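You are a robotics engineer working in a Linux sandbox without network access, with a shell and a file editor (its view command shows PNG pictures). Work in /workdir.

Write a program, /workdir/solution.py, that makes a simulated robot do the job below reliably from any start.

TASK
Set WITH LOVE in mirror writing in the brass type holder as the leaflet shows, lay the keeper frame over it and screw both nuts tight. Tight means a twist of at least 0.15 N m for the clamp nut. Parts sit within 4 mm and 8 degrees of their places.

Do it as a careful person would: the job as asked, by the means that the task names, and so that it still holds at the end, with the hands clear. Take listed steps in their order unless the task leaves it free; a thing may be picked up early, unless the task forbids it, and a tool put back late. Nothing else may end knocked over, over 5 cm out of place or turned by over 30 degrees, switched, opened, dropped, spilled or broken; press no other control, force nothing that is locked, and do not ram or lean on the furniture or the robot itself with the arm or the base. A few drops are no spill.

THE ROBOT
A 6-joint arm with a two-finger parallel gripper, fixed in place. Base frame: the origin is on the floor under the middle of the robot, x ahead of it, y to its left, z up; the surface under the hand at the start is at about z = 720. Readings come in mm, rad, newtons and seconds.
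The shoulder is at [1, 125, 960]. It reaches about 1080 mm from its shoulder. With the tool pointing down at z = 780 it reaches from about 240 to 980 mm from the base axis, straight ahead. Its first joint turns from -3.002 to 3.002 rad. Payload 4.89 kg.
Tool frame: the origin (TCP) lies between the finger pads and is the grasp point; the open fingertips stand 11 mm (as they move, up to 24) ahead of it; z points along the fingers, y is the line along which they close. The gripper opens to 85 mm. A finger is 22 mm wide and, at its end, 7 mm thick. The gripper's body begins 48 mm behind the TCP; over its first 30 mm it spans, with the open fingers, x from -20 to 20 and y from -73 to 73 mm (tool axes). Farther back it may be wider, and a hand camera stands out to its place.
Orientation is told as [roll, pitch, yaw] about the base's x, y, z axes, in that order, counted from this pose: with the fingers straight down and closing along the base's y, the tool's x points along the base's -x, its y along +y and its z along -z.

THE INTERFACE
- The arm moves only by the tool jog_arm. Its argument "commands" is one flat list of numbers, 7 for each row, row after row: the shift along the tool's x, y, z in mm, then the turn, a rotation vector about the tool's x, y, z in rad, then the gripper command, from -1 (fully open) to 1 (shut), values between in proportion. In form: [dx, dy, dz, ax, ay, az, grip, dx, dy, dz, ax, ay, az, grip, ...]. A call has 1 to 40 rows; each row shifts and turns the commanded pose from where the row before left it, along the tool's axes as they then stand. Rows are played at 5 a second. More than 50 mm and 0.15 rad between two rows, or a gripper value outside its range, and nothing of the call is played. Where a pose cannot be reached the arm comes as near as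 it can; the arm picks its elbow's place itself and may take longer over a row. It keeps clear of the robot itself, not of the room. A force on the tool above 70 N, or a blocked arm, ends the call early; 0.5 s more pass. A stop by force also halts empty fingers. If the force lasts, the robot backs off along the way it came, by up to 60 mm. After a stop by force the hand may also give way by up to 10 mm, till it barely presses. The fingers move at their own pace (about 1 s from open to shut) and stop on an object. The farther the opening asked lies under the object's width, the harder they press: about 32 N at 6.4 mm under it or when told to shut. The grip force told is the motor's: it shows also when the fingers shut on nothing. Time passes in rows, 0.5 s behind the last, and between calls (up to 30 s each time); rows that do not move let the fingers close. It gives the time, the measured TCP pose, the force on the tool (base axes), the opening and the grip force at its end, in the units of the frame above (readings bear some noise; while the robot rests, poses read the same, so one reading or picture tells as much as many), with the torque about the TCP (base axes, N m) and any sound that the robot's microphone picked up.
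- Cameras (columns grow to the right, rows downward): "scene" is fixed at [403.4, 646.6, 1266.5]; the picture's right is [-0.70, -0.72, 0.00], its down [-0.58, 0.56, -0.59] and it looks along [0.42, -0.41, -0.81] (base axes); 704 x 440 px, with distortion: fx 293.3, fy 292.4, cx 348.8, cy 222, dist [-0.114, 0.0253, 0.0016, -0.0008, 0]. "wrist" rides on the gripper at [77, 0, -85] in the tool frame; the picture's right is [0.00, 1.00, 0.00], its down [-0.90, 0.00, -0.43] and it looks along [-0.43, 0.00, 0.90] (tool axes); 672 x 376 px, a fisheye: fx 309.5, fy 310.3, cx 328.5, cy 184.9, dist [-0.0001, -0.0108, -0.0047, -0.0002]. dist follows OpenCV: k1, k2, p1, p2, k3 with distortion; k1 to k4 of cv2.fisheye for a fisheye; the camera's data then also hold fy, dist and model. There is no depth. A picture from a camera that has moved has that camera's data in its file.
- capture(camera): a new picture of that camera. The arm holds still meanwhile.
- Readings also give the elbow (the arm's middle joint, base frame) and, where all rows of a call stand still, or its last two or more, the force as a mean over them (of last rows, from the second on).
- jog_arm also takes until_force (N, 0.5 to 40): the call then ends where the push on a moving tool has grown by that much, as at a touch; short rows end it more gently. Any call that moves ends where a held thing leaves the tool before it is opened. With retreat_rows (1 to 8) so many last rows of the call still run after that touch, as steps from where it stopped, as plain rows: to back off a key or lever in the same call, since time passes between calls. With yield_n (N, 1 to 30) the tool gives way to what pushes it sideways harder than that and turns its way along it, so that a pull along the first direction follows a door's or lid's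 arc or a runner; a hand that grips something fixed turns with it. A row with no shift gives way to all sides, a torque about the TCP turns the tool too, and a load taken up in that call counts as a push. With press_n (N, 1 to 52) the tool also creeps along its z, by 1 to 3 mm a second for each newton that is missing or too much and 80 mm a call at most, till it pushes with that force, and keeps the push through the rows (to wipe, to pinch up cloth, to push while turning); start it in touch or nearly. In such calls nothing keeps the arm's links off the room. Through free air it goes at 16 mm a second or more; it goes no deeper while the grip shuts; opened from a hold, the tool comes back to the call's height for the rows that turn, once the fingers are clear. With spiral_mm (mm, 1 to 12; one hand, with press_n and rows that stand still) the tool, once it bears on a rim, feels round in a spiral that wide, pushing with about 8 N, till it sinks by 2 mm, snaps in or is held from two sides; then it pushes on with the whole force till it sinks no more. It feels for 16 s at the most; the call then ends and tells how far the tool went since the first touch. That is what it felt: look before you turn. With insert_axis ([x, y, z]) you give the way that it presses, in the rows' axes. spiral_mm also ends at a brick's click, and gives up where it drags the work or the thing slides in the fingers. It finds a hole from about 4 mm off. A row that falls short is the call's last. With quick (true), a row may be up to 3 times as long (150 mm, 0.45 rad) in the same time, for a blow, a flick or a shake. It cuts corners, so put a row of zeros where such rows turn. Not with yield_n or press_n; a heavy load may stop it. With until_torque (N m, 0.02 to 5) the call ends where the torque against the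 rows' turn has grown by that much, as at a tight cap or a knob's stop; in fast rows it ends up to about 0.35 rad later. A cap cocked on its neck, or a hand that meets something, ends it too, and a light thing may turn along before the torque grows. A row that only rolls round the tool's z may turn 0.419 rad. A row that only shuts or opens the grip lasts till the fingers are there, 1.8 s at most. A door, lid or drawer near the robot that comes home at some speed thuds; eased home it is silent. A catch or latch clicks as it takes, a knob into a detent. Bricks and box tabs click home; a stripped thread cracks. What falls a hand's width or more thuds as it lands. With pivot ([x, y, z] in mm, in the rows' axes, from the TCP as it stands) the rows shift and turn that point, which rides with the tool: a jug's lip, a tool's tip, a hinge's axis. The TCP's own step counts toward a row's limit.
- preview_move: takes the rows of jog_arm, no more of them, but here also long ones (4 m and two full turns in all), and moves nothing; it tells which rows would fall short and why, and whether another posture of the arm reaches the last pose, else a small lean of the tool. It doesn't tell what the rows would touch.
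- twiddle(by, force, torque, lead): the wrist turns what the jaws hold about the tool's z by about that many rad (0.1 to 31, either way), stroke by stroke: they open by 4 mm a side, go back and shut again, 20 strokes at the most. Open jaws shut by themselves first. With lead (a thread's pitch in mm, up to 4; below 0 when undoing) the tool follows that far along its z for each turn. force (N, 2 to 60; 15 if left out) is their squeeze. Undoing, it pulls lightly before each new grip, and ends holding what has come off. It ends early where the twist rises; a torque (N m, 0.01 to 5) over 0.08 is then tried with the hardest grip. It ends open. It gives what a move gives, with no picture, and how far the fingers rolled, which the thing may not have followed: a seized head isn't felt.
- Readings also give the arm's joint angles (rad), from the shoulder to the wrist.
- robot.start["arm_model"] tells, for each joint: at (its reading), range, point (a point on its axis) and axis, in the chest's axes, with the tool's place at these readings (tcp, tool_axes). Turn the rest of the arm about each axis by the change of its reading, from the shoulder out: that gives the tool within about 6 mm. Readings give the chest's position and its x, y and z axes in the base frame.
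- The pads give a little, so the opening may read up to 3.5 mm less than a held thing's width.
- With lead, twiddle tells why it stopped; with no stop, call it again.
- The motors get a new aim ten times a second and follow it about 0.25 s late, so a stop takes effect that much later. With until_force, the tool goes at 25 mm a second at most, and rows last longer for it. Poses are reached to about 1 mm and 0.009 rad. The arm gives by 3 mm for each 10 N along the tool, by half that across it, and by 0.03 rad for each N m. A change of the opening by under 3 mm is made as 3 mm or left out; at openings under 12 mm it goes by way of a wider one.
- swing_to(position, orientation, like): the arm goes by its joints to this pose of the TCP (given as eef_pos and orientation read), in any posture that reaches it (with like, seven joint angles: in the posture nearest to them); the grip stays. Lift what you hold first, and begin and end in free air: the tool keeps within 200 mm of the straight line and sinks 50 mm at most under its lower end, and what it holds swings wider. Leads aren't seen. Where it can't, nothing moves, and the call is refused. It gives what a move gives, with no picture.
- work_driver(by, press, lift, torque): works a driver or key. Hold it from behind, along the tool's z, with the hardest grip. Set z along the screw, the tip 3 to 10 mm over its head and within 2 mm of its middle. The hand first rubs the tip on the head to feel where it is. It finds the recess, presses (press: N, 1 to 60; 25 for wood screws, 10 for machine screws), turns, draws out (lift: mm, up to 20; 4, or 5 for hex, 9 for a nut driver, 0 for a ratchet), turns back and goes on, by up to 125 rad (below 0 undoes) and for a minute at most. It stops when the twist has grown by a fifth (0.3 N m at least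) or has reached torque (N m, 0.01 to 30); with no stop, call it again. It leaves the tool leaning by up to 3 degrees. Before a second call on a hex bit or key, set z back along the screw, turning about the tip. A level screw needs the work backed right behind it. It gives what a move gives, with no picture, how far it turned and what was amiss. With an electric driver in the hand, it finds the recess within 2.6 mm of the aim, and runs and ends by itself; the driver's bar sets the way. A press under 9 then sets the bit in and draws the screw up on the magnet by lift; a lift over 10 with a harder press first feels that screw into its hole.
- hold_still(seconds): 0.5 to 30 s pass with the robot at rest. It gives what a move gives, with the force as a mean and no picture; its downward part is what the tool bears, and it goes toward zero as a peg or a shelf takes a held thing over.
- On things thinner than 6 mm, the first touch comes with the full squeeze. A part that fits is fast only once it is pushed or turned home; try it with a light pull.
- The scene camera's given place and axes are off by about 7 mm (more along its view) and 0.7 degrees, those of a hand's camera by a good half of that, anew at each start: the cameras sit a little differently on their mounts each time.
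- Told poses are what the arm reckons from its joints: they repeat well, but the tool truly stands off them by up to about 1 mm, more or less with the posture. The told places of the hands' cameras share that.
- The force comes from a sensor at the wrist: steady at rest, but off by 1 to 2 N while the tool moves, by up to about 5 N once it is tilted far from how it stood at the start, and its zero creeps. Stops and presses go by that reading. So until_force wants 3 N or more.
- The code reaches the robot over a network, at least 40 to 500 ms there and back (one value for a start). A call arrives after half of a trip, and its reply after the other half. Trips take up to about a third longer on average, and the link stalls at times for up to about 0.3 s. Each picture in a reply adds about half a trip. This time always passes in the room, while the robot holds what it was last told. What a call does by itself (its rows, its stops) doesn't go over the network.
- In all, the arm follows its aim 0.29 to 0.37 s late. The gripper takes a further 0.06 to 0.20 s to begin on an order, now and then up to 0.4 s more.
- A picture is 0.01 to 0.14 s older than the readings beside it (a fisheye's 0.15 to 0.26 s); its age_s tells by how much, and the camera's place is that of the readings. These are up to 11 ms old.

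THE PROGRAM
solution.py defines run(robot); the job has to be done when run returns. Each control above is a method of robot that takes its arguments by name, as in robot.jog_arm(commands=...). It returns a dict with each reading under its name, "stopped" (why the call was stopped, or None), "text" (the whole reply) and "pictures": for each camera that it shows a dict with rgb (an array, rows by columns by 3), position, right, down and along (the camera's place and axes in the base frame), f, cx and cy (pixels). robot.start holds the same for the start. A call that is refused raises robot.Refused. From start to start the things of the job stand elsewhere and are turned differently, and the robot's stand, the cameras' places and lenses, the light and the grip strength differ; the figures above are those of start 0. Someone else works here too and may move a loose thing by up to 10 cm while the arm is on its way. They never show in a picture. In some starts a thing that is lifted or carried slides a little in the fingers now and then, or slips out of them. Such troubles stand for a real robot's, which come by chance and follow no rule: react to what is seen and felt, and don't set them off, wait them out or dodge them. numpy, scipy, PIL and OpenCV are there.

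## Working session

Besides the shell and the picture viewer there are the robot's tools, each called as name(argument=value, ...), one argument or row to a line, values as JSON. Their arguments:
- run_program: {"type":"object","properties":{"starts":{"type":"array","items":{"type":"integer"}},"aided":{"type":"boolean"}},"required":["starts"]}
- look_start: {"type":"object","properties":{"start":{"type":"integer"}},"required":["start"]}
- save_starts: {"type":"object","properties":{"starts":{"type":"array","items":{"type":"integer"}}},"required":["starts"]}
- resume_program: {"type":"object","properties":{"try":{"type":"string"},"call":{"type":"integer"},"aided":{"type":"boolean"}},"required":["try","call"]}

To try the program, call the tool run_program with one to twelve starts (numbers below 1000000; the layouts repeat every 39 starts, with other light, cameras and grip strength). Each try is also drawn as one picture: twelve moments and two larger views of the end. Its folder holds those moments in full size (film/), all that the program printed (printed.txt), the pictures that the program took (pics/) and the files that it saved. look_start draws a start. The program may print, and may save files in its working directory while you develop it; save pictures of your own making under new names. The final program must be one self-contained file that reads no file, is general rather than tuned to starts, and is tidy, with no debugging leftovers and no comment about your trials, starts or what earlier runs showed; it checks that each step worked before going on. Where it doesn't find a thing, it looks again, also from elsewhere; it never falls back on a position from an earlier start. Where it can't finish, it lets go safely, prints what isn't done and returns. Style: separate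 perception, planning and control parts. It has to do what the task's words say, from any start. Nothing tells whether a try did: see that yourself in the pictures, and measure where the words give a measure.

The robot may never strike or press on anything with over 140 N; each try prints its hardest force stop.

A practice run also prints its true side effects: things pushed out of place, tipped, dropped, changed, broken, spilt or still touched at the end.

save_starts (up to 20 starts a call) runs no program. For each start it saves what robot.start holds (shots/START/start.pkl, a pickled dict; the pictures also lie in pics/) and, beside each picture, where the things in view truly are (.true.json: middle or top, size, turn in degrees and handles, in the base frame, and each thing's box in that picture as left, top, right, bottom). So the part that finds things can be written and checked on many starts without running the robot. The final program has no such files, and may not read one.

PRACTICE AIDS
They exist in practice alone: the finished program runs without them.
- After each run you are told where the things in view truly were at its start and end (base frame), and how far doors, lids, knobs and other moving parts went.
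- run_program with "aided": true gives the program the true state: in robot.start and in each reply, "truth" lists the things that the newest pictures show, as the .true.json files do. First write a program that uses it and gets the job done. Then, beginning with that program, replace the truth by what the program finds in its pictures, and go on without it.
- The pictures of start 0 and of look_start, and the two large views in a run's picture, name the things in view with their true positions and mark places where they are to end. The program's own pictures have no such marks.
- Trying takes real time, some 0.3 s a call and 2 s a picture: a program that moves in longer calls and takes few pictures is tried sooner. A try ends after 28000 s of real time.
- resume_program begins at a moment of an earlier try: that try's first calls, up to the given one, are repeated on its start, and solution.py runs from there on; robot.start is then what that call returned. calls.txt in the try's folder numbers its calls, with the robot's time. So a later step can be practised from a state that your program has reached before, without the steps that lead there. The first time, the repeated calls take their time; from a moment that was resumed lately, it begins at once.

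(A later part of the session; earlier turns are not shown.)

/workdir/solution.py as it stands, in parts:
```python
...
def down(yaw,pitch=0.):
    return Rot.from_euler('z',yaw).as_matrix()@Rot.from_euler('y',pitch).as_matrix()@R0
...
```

View /workdir/v.png

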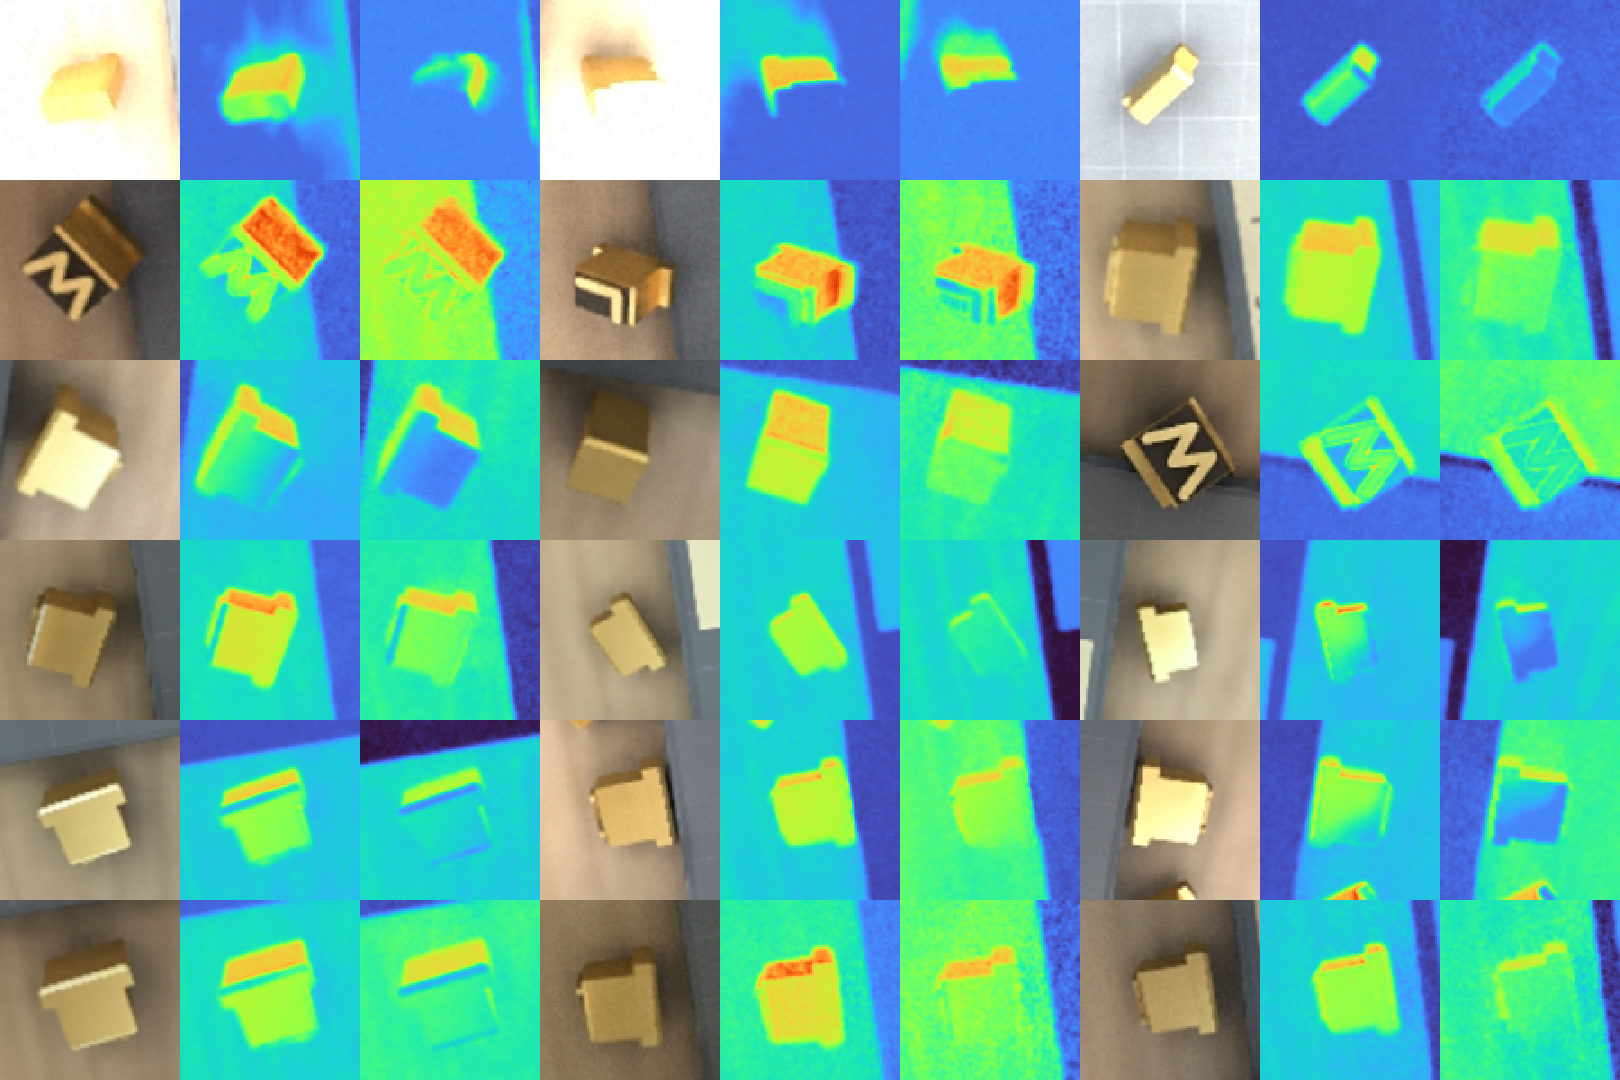

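save_starts(
  starts=[44,83,100,101,102,103,104,105,106,107,108,109,110,111,112,113,114,115,116,117],
)

```text
shots/44: start.pkl, pics/000_scene.true.json, pics/000_wrist.true.json
shots/83: start.pkl, pics/000_scene.true.json, pics/000_wrist.true.json
shots/100: start.pkl, pics/000_scene.true.json, pics/000_wrist.true.json
shots/101: start.pkl, pics/000_scene.true.json, pics/000_wrist.true.json
shots/102: start.pkl, pics/000_scene.true.json, pics/000_wrist.true.json
shots/103: start.pkl, pics/000_scene.true.json, pics/000_wrist.true.json
shots/104: start.pkl, pics/000_scene.true.json, pics/000_wrist.true.json
shots/105: start.pkl, pics/000_scene.true.json, pics/000_wrist.true.json
shots/106: start.pkl, pics/000_scene.true.json, pics/000_wrist.true.json
shots/107: start.pkl, pics/000_scene.true.json, pics/000_wrist.true.json
shots/108: start.pkl, pics/000_scene.true.json, pics/000_wrist.true.json
shots/109: start.pkl, pics/000_scene.true.json, pics/000_wrist.true.json
shots/110: start.pkl, pics/000_scene.true.json, pics/000_wrist.true.json
shots/111: start.pkl, pics/000_scene.true.json, pics/000_wrist.true.json
shots/112: start.pkl, pics/000_scene.true.json, pics/000_wrist.true.json
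shots/113: start.pkl, pics/000_scene.true.json, pics/000_wrist.true.json
shots/114: start.pkl, pics/000_scene.true.json, pics/000_wrist.true.json
shots/115: start.pkl, pics/000_scene.true.json, pics/000_wrist.true.json
shots/116: start.pkl, pics/000_scene.true.json, pics/000_wrist.true.json
shots/117: start.pkl, pics/000_scene.true.json, pics/000_wrist.true.json
```

save_starts(
  starts=[118,119,120,121,122,123,124,125,126,127,128,129,130,131,132,133,134,135,136,137],
)

```text
shots/118: start.pkl, pics/000_scene.true.json, pics/000_wrist.true.json
shots/119: start.pkl, pics/000_scene.true.json, pics/000_wrist.true.json
shots/120: start.pkl, pics/000_scene.true.json, pics/000_wrist.true.json
shots/121: start.pkl, pics/000_scene.true.json, pics/000_wrist.true.json
shots/122: start.pkl, pics/000_scene.true.json, pics/000_wrist.true.json
shots/123: start.pkl, pics/000_scene.true.json, pics/000_wrist.true.json
shots/124: start.pkl, pics/000_scene.true.json, pics/000_wrist.true.json
shots/125: start.pkl, pics/000_scene.true.json, pics/000_wrist.true.json
shots/126: start.pkl, pics/000_scene.true.json, pics/000_wrist.true.json
shots/127: start.pkl, pics/000_scene.true.json, pics/000_wrist.true.json
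shots/128: start.pkl, pics/000_scene.true.json, pics/000_wrist.true.json
shots/129: start.pkl, pics/000_scene.true.json, pics/000_wrist.true.json
shots/130: start.pkl, pics/000_scene.true.json, pics/000_wrist.true.json
shots/131: start.pkl, pics/000_scene.true.json, pics/000_wrist.true.json
shots/132: start.pkl, pics/000_scene.true.json, pics/000_wrist.true.json
shots/133: start.pkl, pics/000_scene.true.json, pics/000_wrist.true.json
shots/134: start.pkl, pics/000_scene.true.json, pics/000_wrist.true.json
shots/135: start.pkl, pics/000_scene.true.json, pics/000_wrist.true.json
shots/136: start.pkl, pics/000_scene.true.json, pics/000_wrist.true.json
shots/137: start.pkl, pics/000_scene.true.json, pics/000_wrist.true.json
```

```bash
cd /workdir; python3 - <<'E'
import pickle,numpy as np,os
o=[]
for s in sorted(map(int,os.listdir('shots'))):
    d=pickle.load(open(f'shots/{s}/start.pkl','rb'))
    w=d['pictures']['wrist']['rgb'][20:200,150:520]; c=d['pictures']['scene']['rgb']
    o.append('%d:%d/%d'%(s,np.median(w),np.median(c)))
print(' '.join(o))
E
```

```text
0:133/148 1:163/128 2:166/152 3:174/118 4:192/160 5:255/117 6:139/94 7:173/115 8:156/131 9:177/128 10:136/131 11:196/102 12:137/123 13:182/117 14:141/96 15:179/121 16:163/126 17:143/113 18:172/113 19:125/119 20:159/158 21:174/120 22:121/135 23:184/124 24:198/147 25:176/135 26:185/125 27:141/125 28:181/139 29:200/134 30:148/103 31:183/125 32:173/117 33:186/127 34:176/148 35:136/107 36:156/110 37:138/94 38:172/130 44:188/153 83:162/129 100:117/98 101:136/118 102:118/121 103:145/122 104:139/115 105:144/123 106:167/122 107:110/120 108:167/140 109:177/146 110:176/111 111:154/108 112:149/123 113:154/145 114:186/105 115:158/123 116:163/111 117:135/126 118:158/93 119:157/121 120:109/116 121:145/107 122:165/106 123:157/108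 124:199/108 125:174/110 126:152/116 127:195/125 128:138/121 129:167/125 130:163/111 131:157/132 132:170/125 133:150/103 134:111/112 135:126/113 136:127/131 137:144/137
```

```bash
cd /workdir; mkdir -p src; cat > src/a_head.py <<'E'
"""Sets WITH LOVE in mirror writing in the type holder, lays the keeper frame on and screws it down.

Parts of this file: geometry, the kit's dimensions, perception, planning, control, the job.
Lengths are in mm, angles in rad, forces in N. A pose is a 4 x 4 matrix in the robot's base frame.
"""
from dataclasses import dataclass, field
from functools import lru_cache

import cv2
import numpy as np
from numpy.lib.stride_tricks import sliding_window_view
from scipy import ndimage
from scipy.optimize import least_squares
from scipy.spatial.transform import Rotation


# ======================================================================================
# Geometry
# ======================================================================================

X, Y, Z = np.eye(3)
DEG = np.pi / 180


def make_pose(axes=None, origin=(0, 0, 0)):
    pose = np.eye(4)
    pose[:3, :3] = np.eye(3) if axes is None else axes
    pose[:3, 3] = origin
    return pose


def shift(x=0.0, y=0.0, z=0.0):
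    return make_pose(origin=(x, y, z))


def turn(axis, angle=1.0):
    return make_pose(cv2.Rodrigues(np.asarray(axis, float) * angle)[0])


def inverse(pose):
    return make_pose(pose[:3, :3].T, -pose[:3, :3].T @ pose[:3, 3])


def apply(pose, points):
    return np.asarray(points, float) @ pose[:3, :3].T + pose[:3, 3]


def level_pose(origin, yaw):
    return shift(*origin) @ turn(Z, yaw)


def heading(vector):
    return np.arctan2(vector[1], vector[0])


def wrap(angle):
    return (angle + np.pi) % (2 * np.pi) - np.pi


def unit(vectors):
    return vectors / np.maximum(np.linalg.norm(vectors, axis=-1, keepdims=True), 1e-9)


def rotation_between(a, b):
    """The rotation vector, in a's axes, that turns pose a into pose b."""
    return Rotation.from_matrix(a[:3, :3].T @ b[:3, :3]).as_rotvec()


def tilt_of(pose):
    return np.arccos(np.clip(pose[2, 2], -1, 1))


def apart(a, b):
    """The level distance of two points."""
    return float(np.hypot(a[0] - b[0], a[1] - b[1]))


def nudged(pose, step, axes):
    """The pose after a small shift and turn (six numbers, in the given axes) about its origin."""
    return make_pose(turn(axes @ step[3:])[:3, :3] @ pose[:3, :3], pose[:3, 3] + axes @ step[:3])


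@dataclass
class Box:
    low: np.ndarray
    high: np.ndarray
    pose: np.ndarray = field(default_factory=make_pose)

    def __post_init__(self):
        self.low, self.high = np.minimum(self.low, self.high), np.maximum(self.low, self.high)

    def placed(self, pose):
        return Box(self.low, self.high, pose @ self.pose)

    def grown(self, margin):
        return Box(self.low - margin, self.high + margin, self.pose)

    def corners(self):
        picks = np.array(list(np.ndindex(2, 2, 2)), bool)
        return apply(self.pose, np.where(picks, self.high, self.low))

    def hides(self, points, eye):
        """Which points have this box between them and the eye."""
        local = inverse(self.pose)
        start = apply(local, points)
        ray = apply(local, eye) - start + 1e-9
        a, b = (self.low - start) / ray, (self.high - start) / ray
        enter, leave = np.minimum(a, b).max(-1), np.maximum(a, b).min(-1)
        return (enter < leave) & (leave > 0) & (enter < 1)

    def gap(self, other):
        """A lower bound of the distance to another box; below zero they overlap."""
        mine, theirs = self.pose[:3, :3].T, other.pose[:3, :3].T
        crossed = np.cross(mine[:, None], theirs[None]).reshape(9, 3)
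        axes = np.vstack([mine, theirs, unit(crossed[np.linalg.norm(crossed, axis=1) > 0.05])])
        a, b = self.corners() @ axes.T, other.corners() @ axes.T
        return float(np.maximum(a.min(0) - b.max(0), b.min(0) - a.max(0)).max())


def centred_box(half_x, half_y, bottom, top):
    return Box([-half_x, -half_y, bottom], [half_x, half_y, top])


def frame_boxes(outer, inner, bottom, top):
    """A plate with a window, as four boxes; outer and inner are half sizes."""
    sides = [Box([-outer[0], s * inner[1], bottom], [outer[0], s * outer[1], top]) for s in (-1, 1)]
    ends = [Box([s * inner[0], -outer[1], bottom], [s * outer[0], outer[1], top]) for s in (-1, 1)]
    return sides + ends


def in_sight(points, eye, boxes):
    seen = np.ones(np.shape(points)[:-1], bool)
    for box in boxes:
        seen &= ~box.hides(points, eye)
    return seen

E
cat > src/b_kit.py <<'E'

# ======================================================================================
# The kit and the hand
# ======================================================================================
# The holder's frame lies in the middle of its top face, with x along the line of type and
# y toward the leaflet. The line begins at +x, and the letters' heads point to +y.

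TABLE_HEIGHT = 720.0
LINE = "WITH LOVE"
SPACER = " "
WIDTH = {"W": 23.0, "I": 9.0, "T": 14.0, "H": 17.0, SPACER: 7.0, "L": 12.0, "O": 18.0, "V": 16.0,
         "E": 13.0, "K": 15.0, "N": 20.0}
FOOT_HALF, FOOT_HEIGHT = 13.0, 4.8
BODY_HALF, BODY_HEIGHT, SPACER_HEIGHT, CHAMFER = 10.0, 20.2, 16.0, 1.0
TYPE_HEIGHT, STROKE = 22.6, 3.0

HOLDER_HALF, HOLDER_HEIGHT = (102.0, 25.0), 13.0
POCKET_HALF, POCKET_DEPTH = (65.5, 13.5), 5.0
STUD_X, STUD_RADIUS, STUD_HEIGHT = 86.0, 3.0, 18.0
KEEPER_HALF, WINDOW_HALF, KEEPER_THICKNESS, HOLE_RADIUS = (102.0, 22.0), (65.8, 10.7), 5.0, 3.7
NUT_RADIUS, NUT_HEIGHT, HUB_RADIUS, HUB_HEIGHT = 10.8, 14.0, 6.0, 5.0

BOARD_THICKNESS = 10.0
BOARD = Box([-300, -150, -HOLDER_HEIGHT - BOARD_THICKNESS], [300, 170, -HOLDER_HEIGHT])

PAD_HALF_WIDTH, PAD_THICKNESS, PAD_LENGTH = 11.0, 7.0, 38.0
FULL_OPENING = 85.0
CAMERA_ON_TOOL = make_pose(np.column_stack([Y, [-0.9026, 0, -0.4305], [-0.4305, 0, 0.9026]]),
                           (76.8, 0.0, -84.6))

BRASS, INK, BLACK, STEEL = range(4)


def tip_ahead(opening):
    """How far the fingertips stand ahead of the tool's origin."""
    return float(np.interp(opening, [0, 12, 20, 25, 34, 42, 53, 64, 75, 85],
                           [23.9, 24.3, 24.2, 24.1, 23.3, 22.4, 20.5, 17.8, 14.6, 10.8]))


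def finger_boxes(opening):
    """The pads, their backs and the links over them, in the tool's frame."""
    tip, inner = tip_ahead(opening), opening / 2
    boxes = []
    for s in (-1, 1):
        boxes += [Box([-PAD_HALF_WIDTH, s * inner, tip - PAD_LENGTH],
                      [PAD_HALF_WIDTH, s * (inner + PAD_THICKNESS), tip]),
                  Box([-8, s * (inner + 5), tip - PAD_LENGTH], [8, s * (inner + 14), tip - 5]),
                  Box([-20, s * (inner + 2), -48], [20, s * max(inner + 36, 66), tip - 33])]
    return boxes


def pen_strokes(letter):
    """The middle lines of a letter's strokes, mirrored as they stand on the slug."""
    angles = np.linspace(0, 2 * np.pi, 25)
    strokes = {
        "W": [[(-1, 1), (-0.52, -1), (0, 0.6), (0.52, -1), (1, 1)]],
        "I": [[(0, -1), (0, 1)], [(-1, 1), (1, 1)], [(-1, -1), (1, -1)]],
        "T": [[(0, -1), (0, 1)], [(-1, 1), (1, 1)]],
        "H": [[(-1, -1), (-1, 1)], [(1, -1), (1, 1)], [(-1, 0), (1, 0)]],
        "L": [[(1, 1), (1, -1), (-1, -1)]],
        "O": [np.column_stack([np.cos(angles), np.sin(angles)])],
        "V": [[(-1, 1), (0, -1), (1, 1)]],
        "E": [[(-1, 1), (1, 1), (1, -1), (-1, -1)], [(1, 0), (-0.7, 0)]],
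        "K": [[(1, -1), (1, 1)], [(-1, 1), (1, -0.2)], [(0.3, 0.2), (-1, -1)]],
        "N": [[(1, -1), (1, 1), (-1, -1), (-1, 1)]],
    }[letter]
    return [np.array(line, float) * [(WIDTH[letter] - 5) / 2, 6.0] for line in strokes]


def stroke_offsets(letter, points):
    """For each point of the face, the vector to the nearest middle line of the letter."""
    starts = np.vstack([line[:-1] for line in pen_strokes(letter)])
    spans = np.vstack([line[1:] for line in pen_strokes(letter)]) - starts
    along = np.clip(((points[:, None] - starts) * spans).sum(-1) / (spans ** 2).sum(-1), 0, 1)
    offsets = starts + along[..., None] * spans - points[:, None]
    return offsets[np.arange(len(points)), np.linalg.norm(offsets, axis=-1).argmin(1)]


class Shape:
    """A part as the camera meets it: solid boxes, points on its edges, spots of its surface."""

    def __init__(self, solids):
        self.solids = solids
        self.edges = np.zeros((0, 7))     # point, direction, length that it stands for
        self.skin = np.zeros((0, 8))      # point, normal, area that it stands for, material
        self.hull = np.vstack([box.corners() for box in solids])

    def add_line(self, corners, spacing=2.0):
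        corners = np.array(corners, float)
        for a, b in zip(corners[:-1], corners[1:]):
            length = np.linalg.norm(b - a)
            count = max(1, round(length / spacing))
            rows = [[*(a + (b - a) * (i + 0.5) / count), *unit(b - a), length / count] for i in range(count)]
            self.edges = np.vstack([self.edges, rows])

    def add_rectangle(self, half, z, spacing):
        self.add_line([(half[0] * i, half[1] * j, z) for i, j in
                       [(-1, -1), (1, -1), (1, 1), (-1, 1), (-1, -1)]], spacing)

    def add_circle(self, x, z, radius, count):
        angles = np.linspace(0, 2 * np.pi, count + 1)
        radius /= np.cos(np.pi / count)
        self.add_line([(x + radius * np.cos(a), radius * np.sin(a), z) for a in angles], 100)

    def add_face(self, corner, u, v, material, spacing=2.5):
        """A rectangle spanned by u and v; it faces along u x v. Returns its rows of the skin."""
        u, v = np.array(u, float), np.array(v, float)
        counts = [max(1, round(np.linalg.norm(side) / spacing)) for side in (u, v)]
        normal = np.cross(u, v)
        rows = [[*(corner + u * (i + 0.5) / counts[0] + v * (j + 0.5) / counts[1]), *unit(normal),
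                 np.linalg.norm(normal) / np.prod(counts), material] for i, j in np.ndindex(*counts)]
        self.skin = np.vstack([self.skin, rows])
        return self.skin[-len(rows):]

    def add_walls(self, box, material):
        """The four upright faces of a box."""
        dx, dy, dz = np.diag(box.high - box.low)
        for corner, u in ((box.low, dx), (box.low + dx, dy), (box.low + dx + dy, -dx), (box.low + dy, -dy)):
            self.add_face(corner, u, dz, material)

    def boxes(self, pose):
        return [box.placed(pose) for box in self.solids]

    def visible(self, rows, pose, eye):
        """The rows of edges or skin that the part itself does not hide from the eye."""
        local_eye = apply(inverse(pose), eye)
        return rows[in_sight(rows[:, :3], local_eye, [box.grown(-0.05) for box in self.solids])]

    def resting(self, pose, height):
        """The pose, raised or lowered till the part's lowest point is at that height."""
        return shift(z=height - apply(pose, self.hull)[:, 2].min()) @ pose

    def middle(self, pose):
        return apply(pose, (self.hull.min(0) + self.hull.max(0)) / 2)


def body_height(kind):
    return SPACER_HEIGHT if kind == SPACER else BODY_HEIGHT


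@lru_cache(None)
def slug_shape(kind):
    """A slug's frame lies in the middle of its sole, with x across its width and z to its face."""
    half, top = WIDTH[kind] / 2, body_height(kind)
    foot = centred_box(half, FOOT_HALF, 0, FOOT_HEIGHT)
    body = centred_box(half, BODY_HALF, FOOT_HEIGHT - 0.2, top - CHAMFER)
    crown = centred_box(half - 0.6, BODY_HALF - CHAMFER, top - CHAMFER - 0.2, top)
    shape = Shape([foot, body, crown])
    flank = [(FOOT_HALF, 0), (FOOT_HALF, FOOT_HEIGHT), (BODY_HALF, FOOT_HEIGHT), (BODY_HALF, top - CHAMFER)]
    profile = [(-y, z) for y, z in flank[::-1]] + flank
    for x in (-half, half):
        shape.add_line([(x, y, z) for y, z in profile])
    for y, z in profile:
        shape.add_line([(-half, y, z), (half, y, z)])
    shape.add_rectangle(crown.high, top, 2.0)
    shape.add_walls(foot, BRASS)
    shape.add_walls(body, BRASS)
    shape.add_face(foot.low, 2 * FOOT_HALF * Y, 2 * half * X, BRASS)
    for y in (-FOOT_HALF, BODY_HALF):
        shape.add_face(np.array([-half, y, FOOT_HEIGHT]), 2 * half * X, (FOOT_HALF - BODY_HALF) * Y, BRASS)
    face = shape.add_face(crown.high * [-1, -1, 1], 2 * crown.high[0] * X, 2 * crown.high[1] * Y, BRASS, 1.25)
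    if kind != SPACER:
        raised = np.linalg.norm(stroke_offsets(kind, face[:, :2]), axis=1) < STROKE / 2
        face[raised, 2], face[~raised, 7] = TYPE_HEIGHT, INK
        shape.edges = np.vstack([shape.edges, letter_outline(kind)])
        shape.hull = np.vstack([shape.hull, face[raised, :3]])
    return shape


def letter_outline(letter, spacing=1.5):
    """Edge rows round the raised letter."""
    grid = np.mgrid[-12:12:0.1, -9:9:0.1].transpose(1, 2, 0)
    near = np.linalg.norm(stroke_offsets(letter, grid.reshape(-1, 2)), axis=1) < STROKE / 2
    loops, _ = cv2.findContours(near.reshape(grid.shape[:2]).astype(np.uint8), cv2.RETR_LIST,
                                cv2.CHAIN_APPROX_NONE)
    points = np.vstack([grid[loop[:, 0, 1], loop[:, 0, 0]][::round(spacing / 0.115)] for loop in loops])
    offsets = stroke_offsets(letter, points)
    inward = unit(offsets)
    points = points + offsets - inward * STROKE / 2
    return np.array([[*p, TYPE_HEIGHT, n[1], -n[0], 0, spacing] for p, n in zip(points, inward)])


@lru_cache(None)
def holder_shape():
    studs = [centred_box(STUD_RADIUS, STUD_RADIUS, 0, STUD_HEIGHT).placed(shift(s * STUD_X)) for s in (-1, 1)]
    shape = Shape(frame_boxes(HOLDER_HALF, POCKET_HALF, -HOLDER_HEIGHT, 0) + studs)
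    shape.add_rectangle(HOLDER_HALF, 0, 4.0)
    shape.add_rectangle(POCKET_HALF, 0, 3.0)
    shape.add_face(np.array([-HOLDER_HALF[0], -HOLDER_HALF[1], 0]),
                   2 * HOLDER_HALF[0] * X, 2 * HOLDER_HALF[1] * Y, BRASS, 6.0)
    return shape


@lru_cache(None)
def keeper_shape():
    """The keeper's frame lies in the middle of its lower face."""
    top = KEEPER_THICKNESS
    shape = Shape(frame_boxes(KEEPER_HALF, WINDOW_HALF, 0, top))
    for s in (-1, 1):
        shape.add_line([(x * (KEEPER_HALF[0] - 4), s * KEEPER_HALF[1], top) for x in (-1, 1)], 4.0)
        shape.add_line([(s * KEEPER_HALF[0], y * (KEEPER_HALF[1] - 4), top) for y in (-1, 1)], 3.0)
        shape.add_circle(s * STUD_X, top, HOLE_RADIUS, 12)
    shape.add_rectangle(WINDOW_HALF, top, 3.0)
    for box in shape.solids:
        dx, dy, dz = np.diag(box.high - box.low)
        shape.add_face(box.low + dz, dx, dy, STEEL, 6.0)
    return shape


@lru_cache(None)
def nut_shape():
    """A nut's frame lies in the middle of its hub's end, with z to its knurled head."""
    side = NUT_RADIUS * np.cos(np.pi / 4)
    head = [centred_box(side, side, HUB_HEIGHT, NUT_HEIGHT).placed(turn(Z, a * np.pi / 12)) for a in range(6)]
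    shape = Shape(head + [centred_box(HUB_RADIUS - 1, HUB_RADIUS - 1, 0, HUB_HEIGHT)])
    for z in (HUB_HEIGHT, NUT_HEIGHT):
        shape.add_circle(0, z, NUT_RADIUS, 36)
    for z in (0, NUT_HEIGHT):
        shape.add_circle(0, z, STUD_RADIUS + 0.3, 12)
    for box in head[:2]:
        dx, dy, dz = (box.pose[:3, :3] * (box.high - box.low)).T
        shape.add_face(apply(box.pose, box.low) + dz, dx, dy, BLACK)
        shape.add_face(apply(box.pose, box.low), dy, dx, BLACK)
    for angle in np.arange(16) * np.pi / 8:
        rim = turn(Z, angle)
        shape.add_face(apply(rim, [NUT_RADIUS, -2.1, HUB_HEIGHT]), 4.2 * rim[:3, 1],
                       (NUT_HEIGHT - HUB_HEIGHT) * Z, BLACK)
    return shape

E
cat > src/c_vision.py <<'E'

# ======================================================================================
# Perception: pictures and the fitting of shapes to them
# ======================================================================================

def soft_step(value, width):
    return 0.5 + 0.5 * np.tanh(value / width)


def yellowness(rgb):
    return np.log((rgb[..., 1] + 8) / (rgb[..., 2] + 8))


def lightness(rgb):
    return np.log((rgb[..., 0] + rgb[..., 1]) / 2 + 8)


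class View:
    """A picture with its camera. The mount is the camera's true pose in the frame of its told pose."""

    def __init__(self, picture, mount=None, opening=None):
        self.lens = {key: value for key, value in picture.items() if key != "rgb"}
        self.rgb = np.asarray(picture["rgb"], np.float32)
        axes = np.column_stack([picture["right"], picture["down"], picture["along"]])
        self.told = make_pose(Rotation.from_matrix(axes).as_matrix(), picture["position"])
        self.tool = self.told @ inverse(CAMERA_ON_TOOL)
        self.fingers = [] if opening is None else [box.placed(self.tool) for box in finger_boxes(opening)]
        self.remount(np.eye(4) if mount is None else mount)

    def remount(self, mount):
        self.camera = self.told @ mount
        self.eye = self.camera[:3, 3]

    def project(self, points, camera=None):
        local = apply(inverse(self.camera if camera is None else camera), points)
        k = self.lens["dist"]
        if self.lens["model"] == "fisheye":
            radius = np.hypot(local[..., 0], local[..., 1]) + 1e-9
            angle = np.arctan2(radius, local[..., 2])
            flat = local[..., :2] * (angle * np.polyval([*k[3::-1], 1], angle ** 2) / radius)[..., None]
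            flat[angle > 1.05] = 9.0
        else:
            flat = local[..., :2] / np.maximum(local[..., 2:], 1e-3)
            flat = flat * np.polyval([k[4], k[1], k[0], 1], np.minimum((flat ** 2).sum(-1), 4))[..., None]
        return flat * [self.lens["f"], self.lens["fy"]] + [self.lens["cx"], self.lens["cy"]]

    def shows(self, points, blockers=(), margin=1.0):
        """Which points are in the picture, and behind neither the fingers nor the blockers."""
        pixels = self.project(points)
        inside = ((pixels > 2) & (pixels < np.array(self.rgb.shape[1::-1]) - 3)).all(-1)
        return inside & in_sight(points, self.eye, [box.grown(margin) for box in self.fingers] + list(blockers))

    def colours(self, pixels):
        pixels = np.clip(pixels, -1e4, 1e4).astype(np.float32)
        return cv2.remap(self.rgb, pixels[..., 0], pixels[..., 1], cv2.INTER_LINEAR,
                         borderMode=cv2.BORDER_REPLICATE)

    def onto_level(self, points, height):
        """Where the sight lines through the points meet a level plane."""
        rays = points - self.eye
        return self.eye + rays * ((height - self.eye[2]) / rays[..., 2])[..., None]

    def find_edges(self, points, directions, reach):
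        """Seeks a step in colour across each edge point. Returns pixels, normals and strengths."""
        pixels = self.project(points)
        along = unit(self.project(points + 0.2 * directions) - pixels)
        across = along[:, ::-1] * [-1, 1]
        offsets = np.arange(-reach - 2, reach + 2.01, 0.25)
        line = pixels[:, None] + offsets[:, None] * across[:, None]
        rgb = sum(self.colours(line + k * along[:, None]) for k in (-1, 0, 1)) / 3
        profile = np.dstack([rgb, 110 * yellowness(rgb)])
        slope = 4 * np.linalg.norm(ndimage.gaussian_filter1d(profile, 1.6, axis=1, order=1), axis=2)
        peaks = (slope == ndimage.maximum_filter1d(slope, 3, axis=1)) & (np.abs(offsets) <= reach)
        worth = peaks * np.sqrt(slope) * np.exp(-(offsets / reach) ** 2)
        rows, best = np.arange(len(points)), np.clip(worth.argmax(1), 1, len(offsets) - 2)
        before, top, after = (slope[rows, best + k] for k in (-1, 0, 1))
        fine = np.clip(0.5 * (before - after) / np.minimum(before - 2 * top + after, -1e-6), -1, 1)
        strength = soft_step(top - 6, 3) * (worth.max(1) > 0)
        return pixels + (offsets[best] + 0.25 * fine)[:, None] * across, across, strength


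class EdgeMatch:
    """The edges of a shape, each tied to the line in one picture where it was found."""

    def __init__(self, view, shape, pose, reach, blockers=()):
        rows = shape.visible(shape.edges, pose, view.eye)
        rows = rows[view.shows(apply(pose, rows[:, :3]), blockers)]
        self.view, self.points = view, rows[:, :3]
        self.pixels, self.normals, self.strength = np.zeros((0, 2)), np.zeros((0, 2)), np.zeros(0)
        if len(rows):
            self.pixels, self.normals, self.strength = view.find_edges(
                apply(pose, self.points), rows[:, 3:6] @ pose[:3, :3].T, reach)

    def misses(self, pose, camera=None):
        return ((self.view.project(apply(pose, self.points), camera) - self.pixels) * self.normals).sum(1)


LEVEL = (5, 5, 0.4, 0.004, 0.004, 0.2)       # how far a fit may shift and turn a part that stands level
LOOSE = (5, 5, 3, 0.15, 0.15, 0.2)


def fit_pose(views, shape, pose, play=LEVEL, reaches=(3, 2, 1.5, 1.2), blockers=(), axes=np.eye(3)):
    """Moves the shape till its edges lie on those of the pictures.

    Returns the pose and the share of the visible edges that were found.
    """
    step, stiffness, support = np.zeros(6), np.diag(1 / np.array(play, float) ** 2), 0.0
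    probes = np.diag([0.05] * 3 + [0.001] * 3)
    for reach in reaches:
        matches = [EdgeMatch(view, shape, nudged(pose, step, axes), reach, blockers) for view in views]
        strength = np.concatenate([match.strength for match in matches])
        if len(strength) < 8:
            return pose, 0.0

        def misses(change):
            moved = nudged(pose, change, axes)
            return np.concatenate([match.misses(moved) for match in matches])

        miss = misses(step)
        slopes = np.column_stack([(misses(step + probe) - miss) / probe.sum() for probe in probes])
        for _ in range(4):
            weight = strength / (1 + (miss / (0.35 * reach)) ** 2)
            change = -np.linalg.solve((slopes.T * weight) @ slopes + stiffness,
                                      slopes.T @ (weight * miss) + stiffness @ step)
            step, miss = step + change, miss + slopes @ change
        support = float(np.mean(strength * (np.abs(miss) < 0.8)))
    return nudged(pose, step, axes), support


class Patch:
    """One picture redrawn on a level plane, as maps of how well each spot suits an edge or a material."""
    BINS = 8
    AREA_WEIGHT = 0.25

    def __init__(self, view, centre, half, holder, blockers=(), step=0.5):
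        self.view, self.centre, self.step = view, np.array(centre, float), step
        self.middle = round(half / step)
        axis = np.arange(-self.middle, self.middle + 1) * step
        self.points = self.centre + axis[:, None, None] * X + axis[None, :, None] * Y
        self.rgb = cv2.GaussianBlur(view.colours(view.project(self.points)), (0, 0), 0.7)
        coarse = view.shows(self.points[::3, ::3], blockers, margin=2.0).astype(np.uint8)
        self.valid = cv2.erode(cv2.resize(coarse, self.rgb.shape[:2]), np.ones((3, 3))) > 0
        self.materials = self._materials(holder)
        edges = self._edges()
        self.sharp = (np.concatenate([edges, self.materials]) * self.valid).astype(np.float32)
        broad = [cv2.GaussianBlur(cv2.dilate(edge, np.ones((3, 3))), (0, 0), 1.0) for edge in edges]
        self.broad = (np.concatenate([broad, self.materials]) * self.valid).astype(np.float32)

    def _materials(self, holder):
        yellow, light = yellowness(self.rgb), lightness(self.rgb)
        ground = apply(inverse(holder), self.view.onto_level(self.points, holder[2, 3] + BOARD.high[2]))
        on_board = ((ground > BOARD.low) & (ground < BOARD.high))[..., :2].all(-1)
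        wood, ground_light = -np.inf, np.zeros_like(light)
        for area, tint in ((on_board, 0.3), (~on_board, 0.0)):
            sample = area & self.valid
            if sample.sum() > 0.12 * self.valid.sum():
                wood = max(wood, np.percentile(yellow[sample], 35) + tint)
            if sample.any():
                ground_light[area] = np.median(light[sample])
        brass = soft_step(yellow - wood - 0.14, 0.05) if np.isfinite(wood) else np.zeros_like(light)
        glare = soft_step(self.rgb[..., 1] - 215, 10) * (1 - brass)
        darker = ground_light - light
        black = soft_step(darker - 0.45, 0.12) * (1 - brass)
        ink = soft_step(darker - 0.15, 0.25) * (1 - brass)
        return np.array([2 * brass + 1.2 * glare - 1, 1.5 * ink - 1 + 0.5 * (1 - brass - glare),
                         2 * black - 1, 0.3 - brass - black])

    def _edges(self):
        channels = np.dstack([lightness(self.rgb), 1.5 * yellowness(self.rgb)])
        gx, gy = (cv2.Sobel(channels, -1, *order) / 8 for order in ((0, 1), (1, 0)))
        angles = np.arange(self.BINS) * np.pi / self.BINS
        along = np.array([np.linalg.norm(gx * np.cos(a) + gy * np.sin(a), axis=-1) for a in angles])
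        maps = []
        for across, lengthwise in zip(np.roll(along, self.BINS // 2, axis=0), along):
            rise = np.maximum(across - 0.7 * lengthwise - 0.5 * cv2.GaussianBlur(across, (0, 0), 2.5), 0)
            maps.append(1.3 * rise / (rise + 0.03) - 0.3)
        return np.array(maps, np.float32)

    def _template(self, shape, pose):
        """The map, row, column and weight for each visible edge point and spot of the shape."""
        view, axes, height = self.view, pose[:3, :3].T, self.centre[2]
        edges, skin = (shape.visible(rows, pose, view.eye) for rows in (shape.edges, shape.skin))
        points = apply(pose, edges[:, :3])
        spots = view.onto_level(points, height)
        run = (view.onto_level(points + 0.1 * edges[:, 3:6] @ axes, height) - spots) / 0.1
        bins = np.round(np.arctan2(run[:, 1], run[:, 0]) * self.BINS / np.pi) % self.BINS
        points = apply(pose, skin[:, :3])
        sight = view.eye - points
        facing = np.maximum((skin[:, 3:6] @ axes * sight).sum(1) / sight[:, 2], 0)
        spots = np.vstack([spots, view.onto_level(points, height)])
        cells = np.round((spots - self.centre)[:, :2] / self.step).astype(int) + self.middle
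        weights = np.concatenate([edges[:, 6] * np.linalg.norm(run, axis=1),
                                  self.AREA_WEIGHT * skin[:, 6] * facing])
        return np.concatenate([bins, self.BINS + skin[:, 7]]).astype(int), cells, weights.astype(np.float32)

    def votes(self, shape, pose, reach, stride):
        """The shape's score for every level shift of up to reach cells, in steps of stride."""
        maps, cells, weights = self._template(shape, pose)
        keep = (np.abs(cells - self.middle) <= self.middle - reach).all(1)
        windows = sliding_window_view(self.broad, (2 * reach + 1,) * 2, axis=(1, 2))[..., ::stride, ::stride]
        rows, columns = (cells[keep] - reach).T
        return np.tensordot(weights[keep], windows[maps[keep], rows, columns], 1)

    def score(self, shape, pose):
        """The shape's score at exactly this pose, and the score that a perfect picture would give."""
        maps, cells, weights = self._template(shape, pose)
        keep = (np.abs(cells - self.middle) <= self.middle).all(1)
        rows, columns = cells[keep].T
        return np.array([weights[keep] @ self.sharp[maps[keep], rows, columns],
                         weights[keep] @ self.valid[rows, columns]])


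def best_shift(patches, shape, pose, reach, stride=3):
    """Slides the shape over the patches by up to reach mm. Returns the best score and its pose."""
    step = patches[0].step
    cells = stride * round(reach / step / stride)
    votes = sum(patch.votes(shape, pose, cells, stride) for patch in patches)
    best = np.unravel_index(votes.argmax(), votes.shape)
    return float(votes.max()), shift(*(np.array(best) * stride - cells) * step) @ pose

E
cat > build.py <<'E'
import glob,sys
parts=sorted(glob.glob('/workdir/src/*.py'))
src=''.join(open(p).read() for p in parts).rstrip()+'\n'
open('/workdir/lib.py','w').write(src)
if len(sys.argv)>1:
    extra='' if sys.argv[1]=='-' else '\n\n'+open(sys.argv[1]).read()
    open('/workdir/solution.py','w').write(src+extra)
E
python3 build.py; python3 -c "
from lib import *
for k in WIDTH: s=slug_shape(k); print(k,s.edges.shape,s.skin.shape)
print(holder_shape().edges.shape,keeper_shape().edges.shape,nut_shape().skin.shape)"
```

```text
W (272, 7) (626, 8)
I (163, 7) (332, 8)
T (194, 7) (444, 8)
H (228, 7) (514, 8)
  (118, 7) (246, 8)
L (182, 7) (402, 8)
O (231, 7) (514, 8)
V (208, 7) (472, 8)
E (206, 7) (402, 8)
K (216, 7) (458, 8)
N (249, 7) (570, 8)
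(232, 7) (248, 7) (272, 8)
```

```bash
cd /workdir && ls -la . src dev && cat build.py && cat src/a_head.py
```

```text
.:
total 10716
drwxr-xr-x  8 agent agent    4096 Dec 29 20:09 .
drwxr-xr-x 22 root  root     4096 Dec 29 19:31 ..
-rw-r--r--  1 agent agent     301 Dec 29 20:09 build.py
drwxr-xr-x  2 agent agent    4096 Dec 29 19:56 dev
-rw-r--r--  1 agent agent   27283 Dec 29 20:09 lib.py
drwxr-xr-x  2 agent agent    4096 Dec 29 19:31 pics
drwxr-xr-x 17 agent agent    4096 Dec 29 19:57 runs
drwxr-xr-x 81 agent agent    4096 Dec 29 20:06 shots
-rw-r--r--  1 agent agent    2773 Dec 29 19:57 solution.py
drwxr-xr-x  2 agent agent    4096 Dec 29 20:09 src
drwxr-xr-x  3 agent agent    4096 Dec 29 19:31 start0
-rw-r--r--  1 agent agent    1232 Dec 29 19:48 tab.py
-rw-r--r--  1 agent agent 1874395 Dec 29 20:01 v.png
-rw-r--r--  1 agent agent 4264115 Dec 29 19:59 v2.png
-rw-r--r--  1 agent agent 1924041 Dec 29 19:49 v3.png
-rw-r--r--  1 agent agent 2823901 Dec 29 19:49 v4.png

dev:
total 32
drwxr-xr-x 2 agent agent 4096 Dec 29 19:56 .
drwxr-xr-x 8 agent agent 4096 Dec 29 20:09 ..
-rw-r--r-- 1 agent agent 1518 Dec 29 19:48 base.py
-rw-r--r-- 1 agent agent 1049 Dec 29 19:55 geo1.py
-rw-r--r-- 1 agent agent 1716 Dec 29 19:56 geo2.py
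-rw-r--r-- 1 agent agent  248 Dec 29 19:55 m0.npy
-rw-r--r-- 1 agent agent  431 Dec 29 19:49 mont.py
-rw-r--r-- 1 agent agent 2269 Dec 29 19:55 vis0.py

src:
total 40
drwxr-xr-x 2 agent agent  4096 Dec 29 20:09 .
drwxr-xr-x 8 agent agent  4096 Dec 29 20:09 ..
-rw-r--r-- 1 agent agent  4346 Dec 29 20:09 a_head.py
-rw-r--r-- 1 agent agent 10941 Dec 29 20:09 b_kit.py
-rw-r--r-- 1 agent agent 11997 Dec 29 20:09 c_vision.py
import glob,sys
parts=sorted(glob.glob('/workdir/src/*.py'))
src=''.join(open(p).read() for p in parts).rstrip()+'\n'
open('/workdir/lib.py','w').write(src)
if len(sys.argv)>1:
    extra='' if sys.argv[1]=='-' else '\n\n'+open(sys.argv[1]).read()
    open('/workdir/solution.py','w').write(src+extra)
"""Sets WITH LOVE in mirror writing in the type holder, lays the keeper frame on and screws it down.

Parts of this file: geometry, the kit's dimensions, perception, planning, control, the job.
Lengths are in mm, angles in rad, forces in N. A pose is a 4 x 4 matrix in the robot's base frame.
"""
from dataclasses import dataclass, field
from functools import lru_cache

import cv2
import numpy as np
from numpy.lib.stride_tricks import sliding_window_view
from scipy import ndimage
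from scipy.optimize import least_squares
from scipy.spatial.transform import Rotation


# ======================================================================================
# Geometry
# ======================================================================================

X, Y, Z = np.eye(3)
DEG = np.pi / 180


def make_pose(axes=None, origin=(0, 0, 0)):
    pose = np.eye(4)
    pose[:3, :3] = np.eye(3) if axes is None else axes
    pose[:3, 3] = origin
    return pose


def shift(x=0.0, y=0.0, z=0.0):
    return make_pose(origin=(x, y, z))


def turn(axis, angle=1.0):
    return make_pose(cv2.Rodrigues(np.asarray(axis, float) * angle)[0])


def inverse(pose):
    return make_pose(pose[:3, :3].T, -pose[:3, :3].T @ pose[:3, 3])


def apply(pose, points):
    return np.asarray(points, float) @ pose[:3, :3].T + pose[:3, 3]


def level_pose(origin, yaw):
    return shift(*origin) @ turn(Z, yaw)


def heading(vector):
    return np.arctan2(vector[1], vector[0])


def wrap(angle):
    return (angle + np.pi) % (2 * np.pi) - np.pi


def unit(vectors):
    return vectors / np.maximum(np.linalg.norm(vectors, axis=-1, keepdims=True), 1e-9)


def rotation_between(a, b):
    """The rotation vector, in a's axes, that turns pose a into pose b."""
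    return Rotation.from_matrix(a[:3, :3].T @ b[:3, :3]).as_rotvec()


def tilt_of(pose):
    return np.arccos(np.clip(pose[2, 2], -1, 1))


def apart(a, b):
    """The level distance of two points."""
    return float(np.hypot(a[0] - b[0], a[1] - b[1]))


def nudged(pose, step, axes):
    """The pose after a small shift and turn (six numbers, in the given axes) about its origin."""
    return make_pose(turn(axes @ step[3:])[:3, :3] @ pose[:3, :3], pose[:3, 3] + axes @ step[:3])


@dataclass
class Box:
    low: np.ndarray
    high: np.ndarray
    pose: np.ndarray = field(default_factory=make_pose)

    def __post_init__(self):
        self.low, self.high = np.minimum(self.low, self.high), np.maximum(self.low, self.high)

    def placed(self, pose):
        return Box(self.low, self.high, pose @ self.pose)

    def grown(self, margin):
        return Box(self.low - margin, self.high + margin, self.pose)

    def corners(self):
        picks = np.array(list(np.ndindex(2, 2, 2)), bool)
        return apply(self.pose, np.where(picks, self.high, self.low))

    def hides(self, points, eye):
        """Which points have this box between them and the eye."""
        local = inverse(self.pose)
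        start = apply(local, points)
        ray = apply(local, eye) - start + 1e-9
        a, b = (self.low - start) / ray, (self.high - start) / ray
        enter, leave = np.minimum(a, b).max(-1), np.maximum(a, b).min(-1)
        return (enter < leave) & (leave > 0) & (enter < 1)

    def gap(self, other):
        """A lower bound of the distance to another box; below zero they overlap."""
        mine, theirs = self.pose[:3, :3].T, other.pose[:3, :3].T
        crossed = np.cross(mine[:, None], theirs[None]).reshape(9, 3)
        axes = np.vstack([mine, theirs, unit(crossed[np.linalg.norm(crossed, axis=1) > 0.05])])
        a, b = self.corners() @ axes.T, other.corners() @ axes.T
        return float(np.maximum(a.min(0) - b.max(0), b.min(0) - a.max(0)).max())


def centred_box(half_x, half_y, bottom, top):
    return Box([-half_x, -half_y, bottom], [half_x, half_y, top])


def frame_boxes(outer, inner, bottom, top):
    """A plate with a window, as four boxes; outer and inner are half sizes."""
    sides = [Box([-outer[0], s * inner[1], bottom], [outer[0], s * outer[1], top]) for s in (-1, 1)]
    ends = [Box([s * inner[0], -outer[1], bottom], [s * outer[0], outer[1], top]) for s in (-1, 1)]
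    return sides + ends


def in_sight(points, eye, boxes):
    seen = np.ones(np.shape(points)[:-1], bool)
    for box in boxes:
        seen &= ~box.hides(points, eye)
    return seen
```

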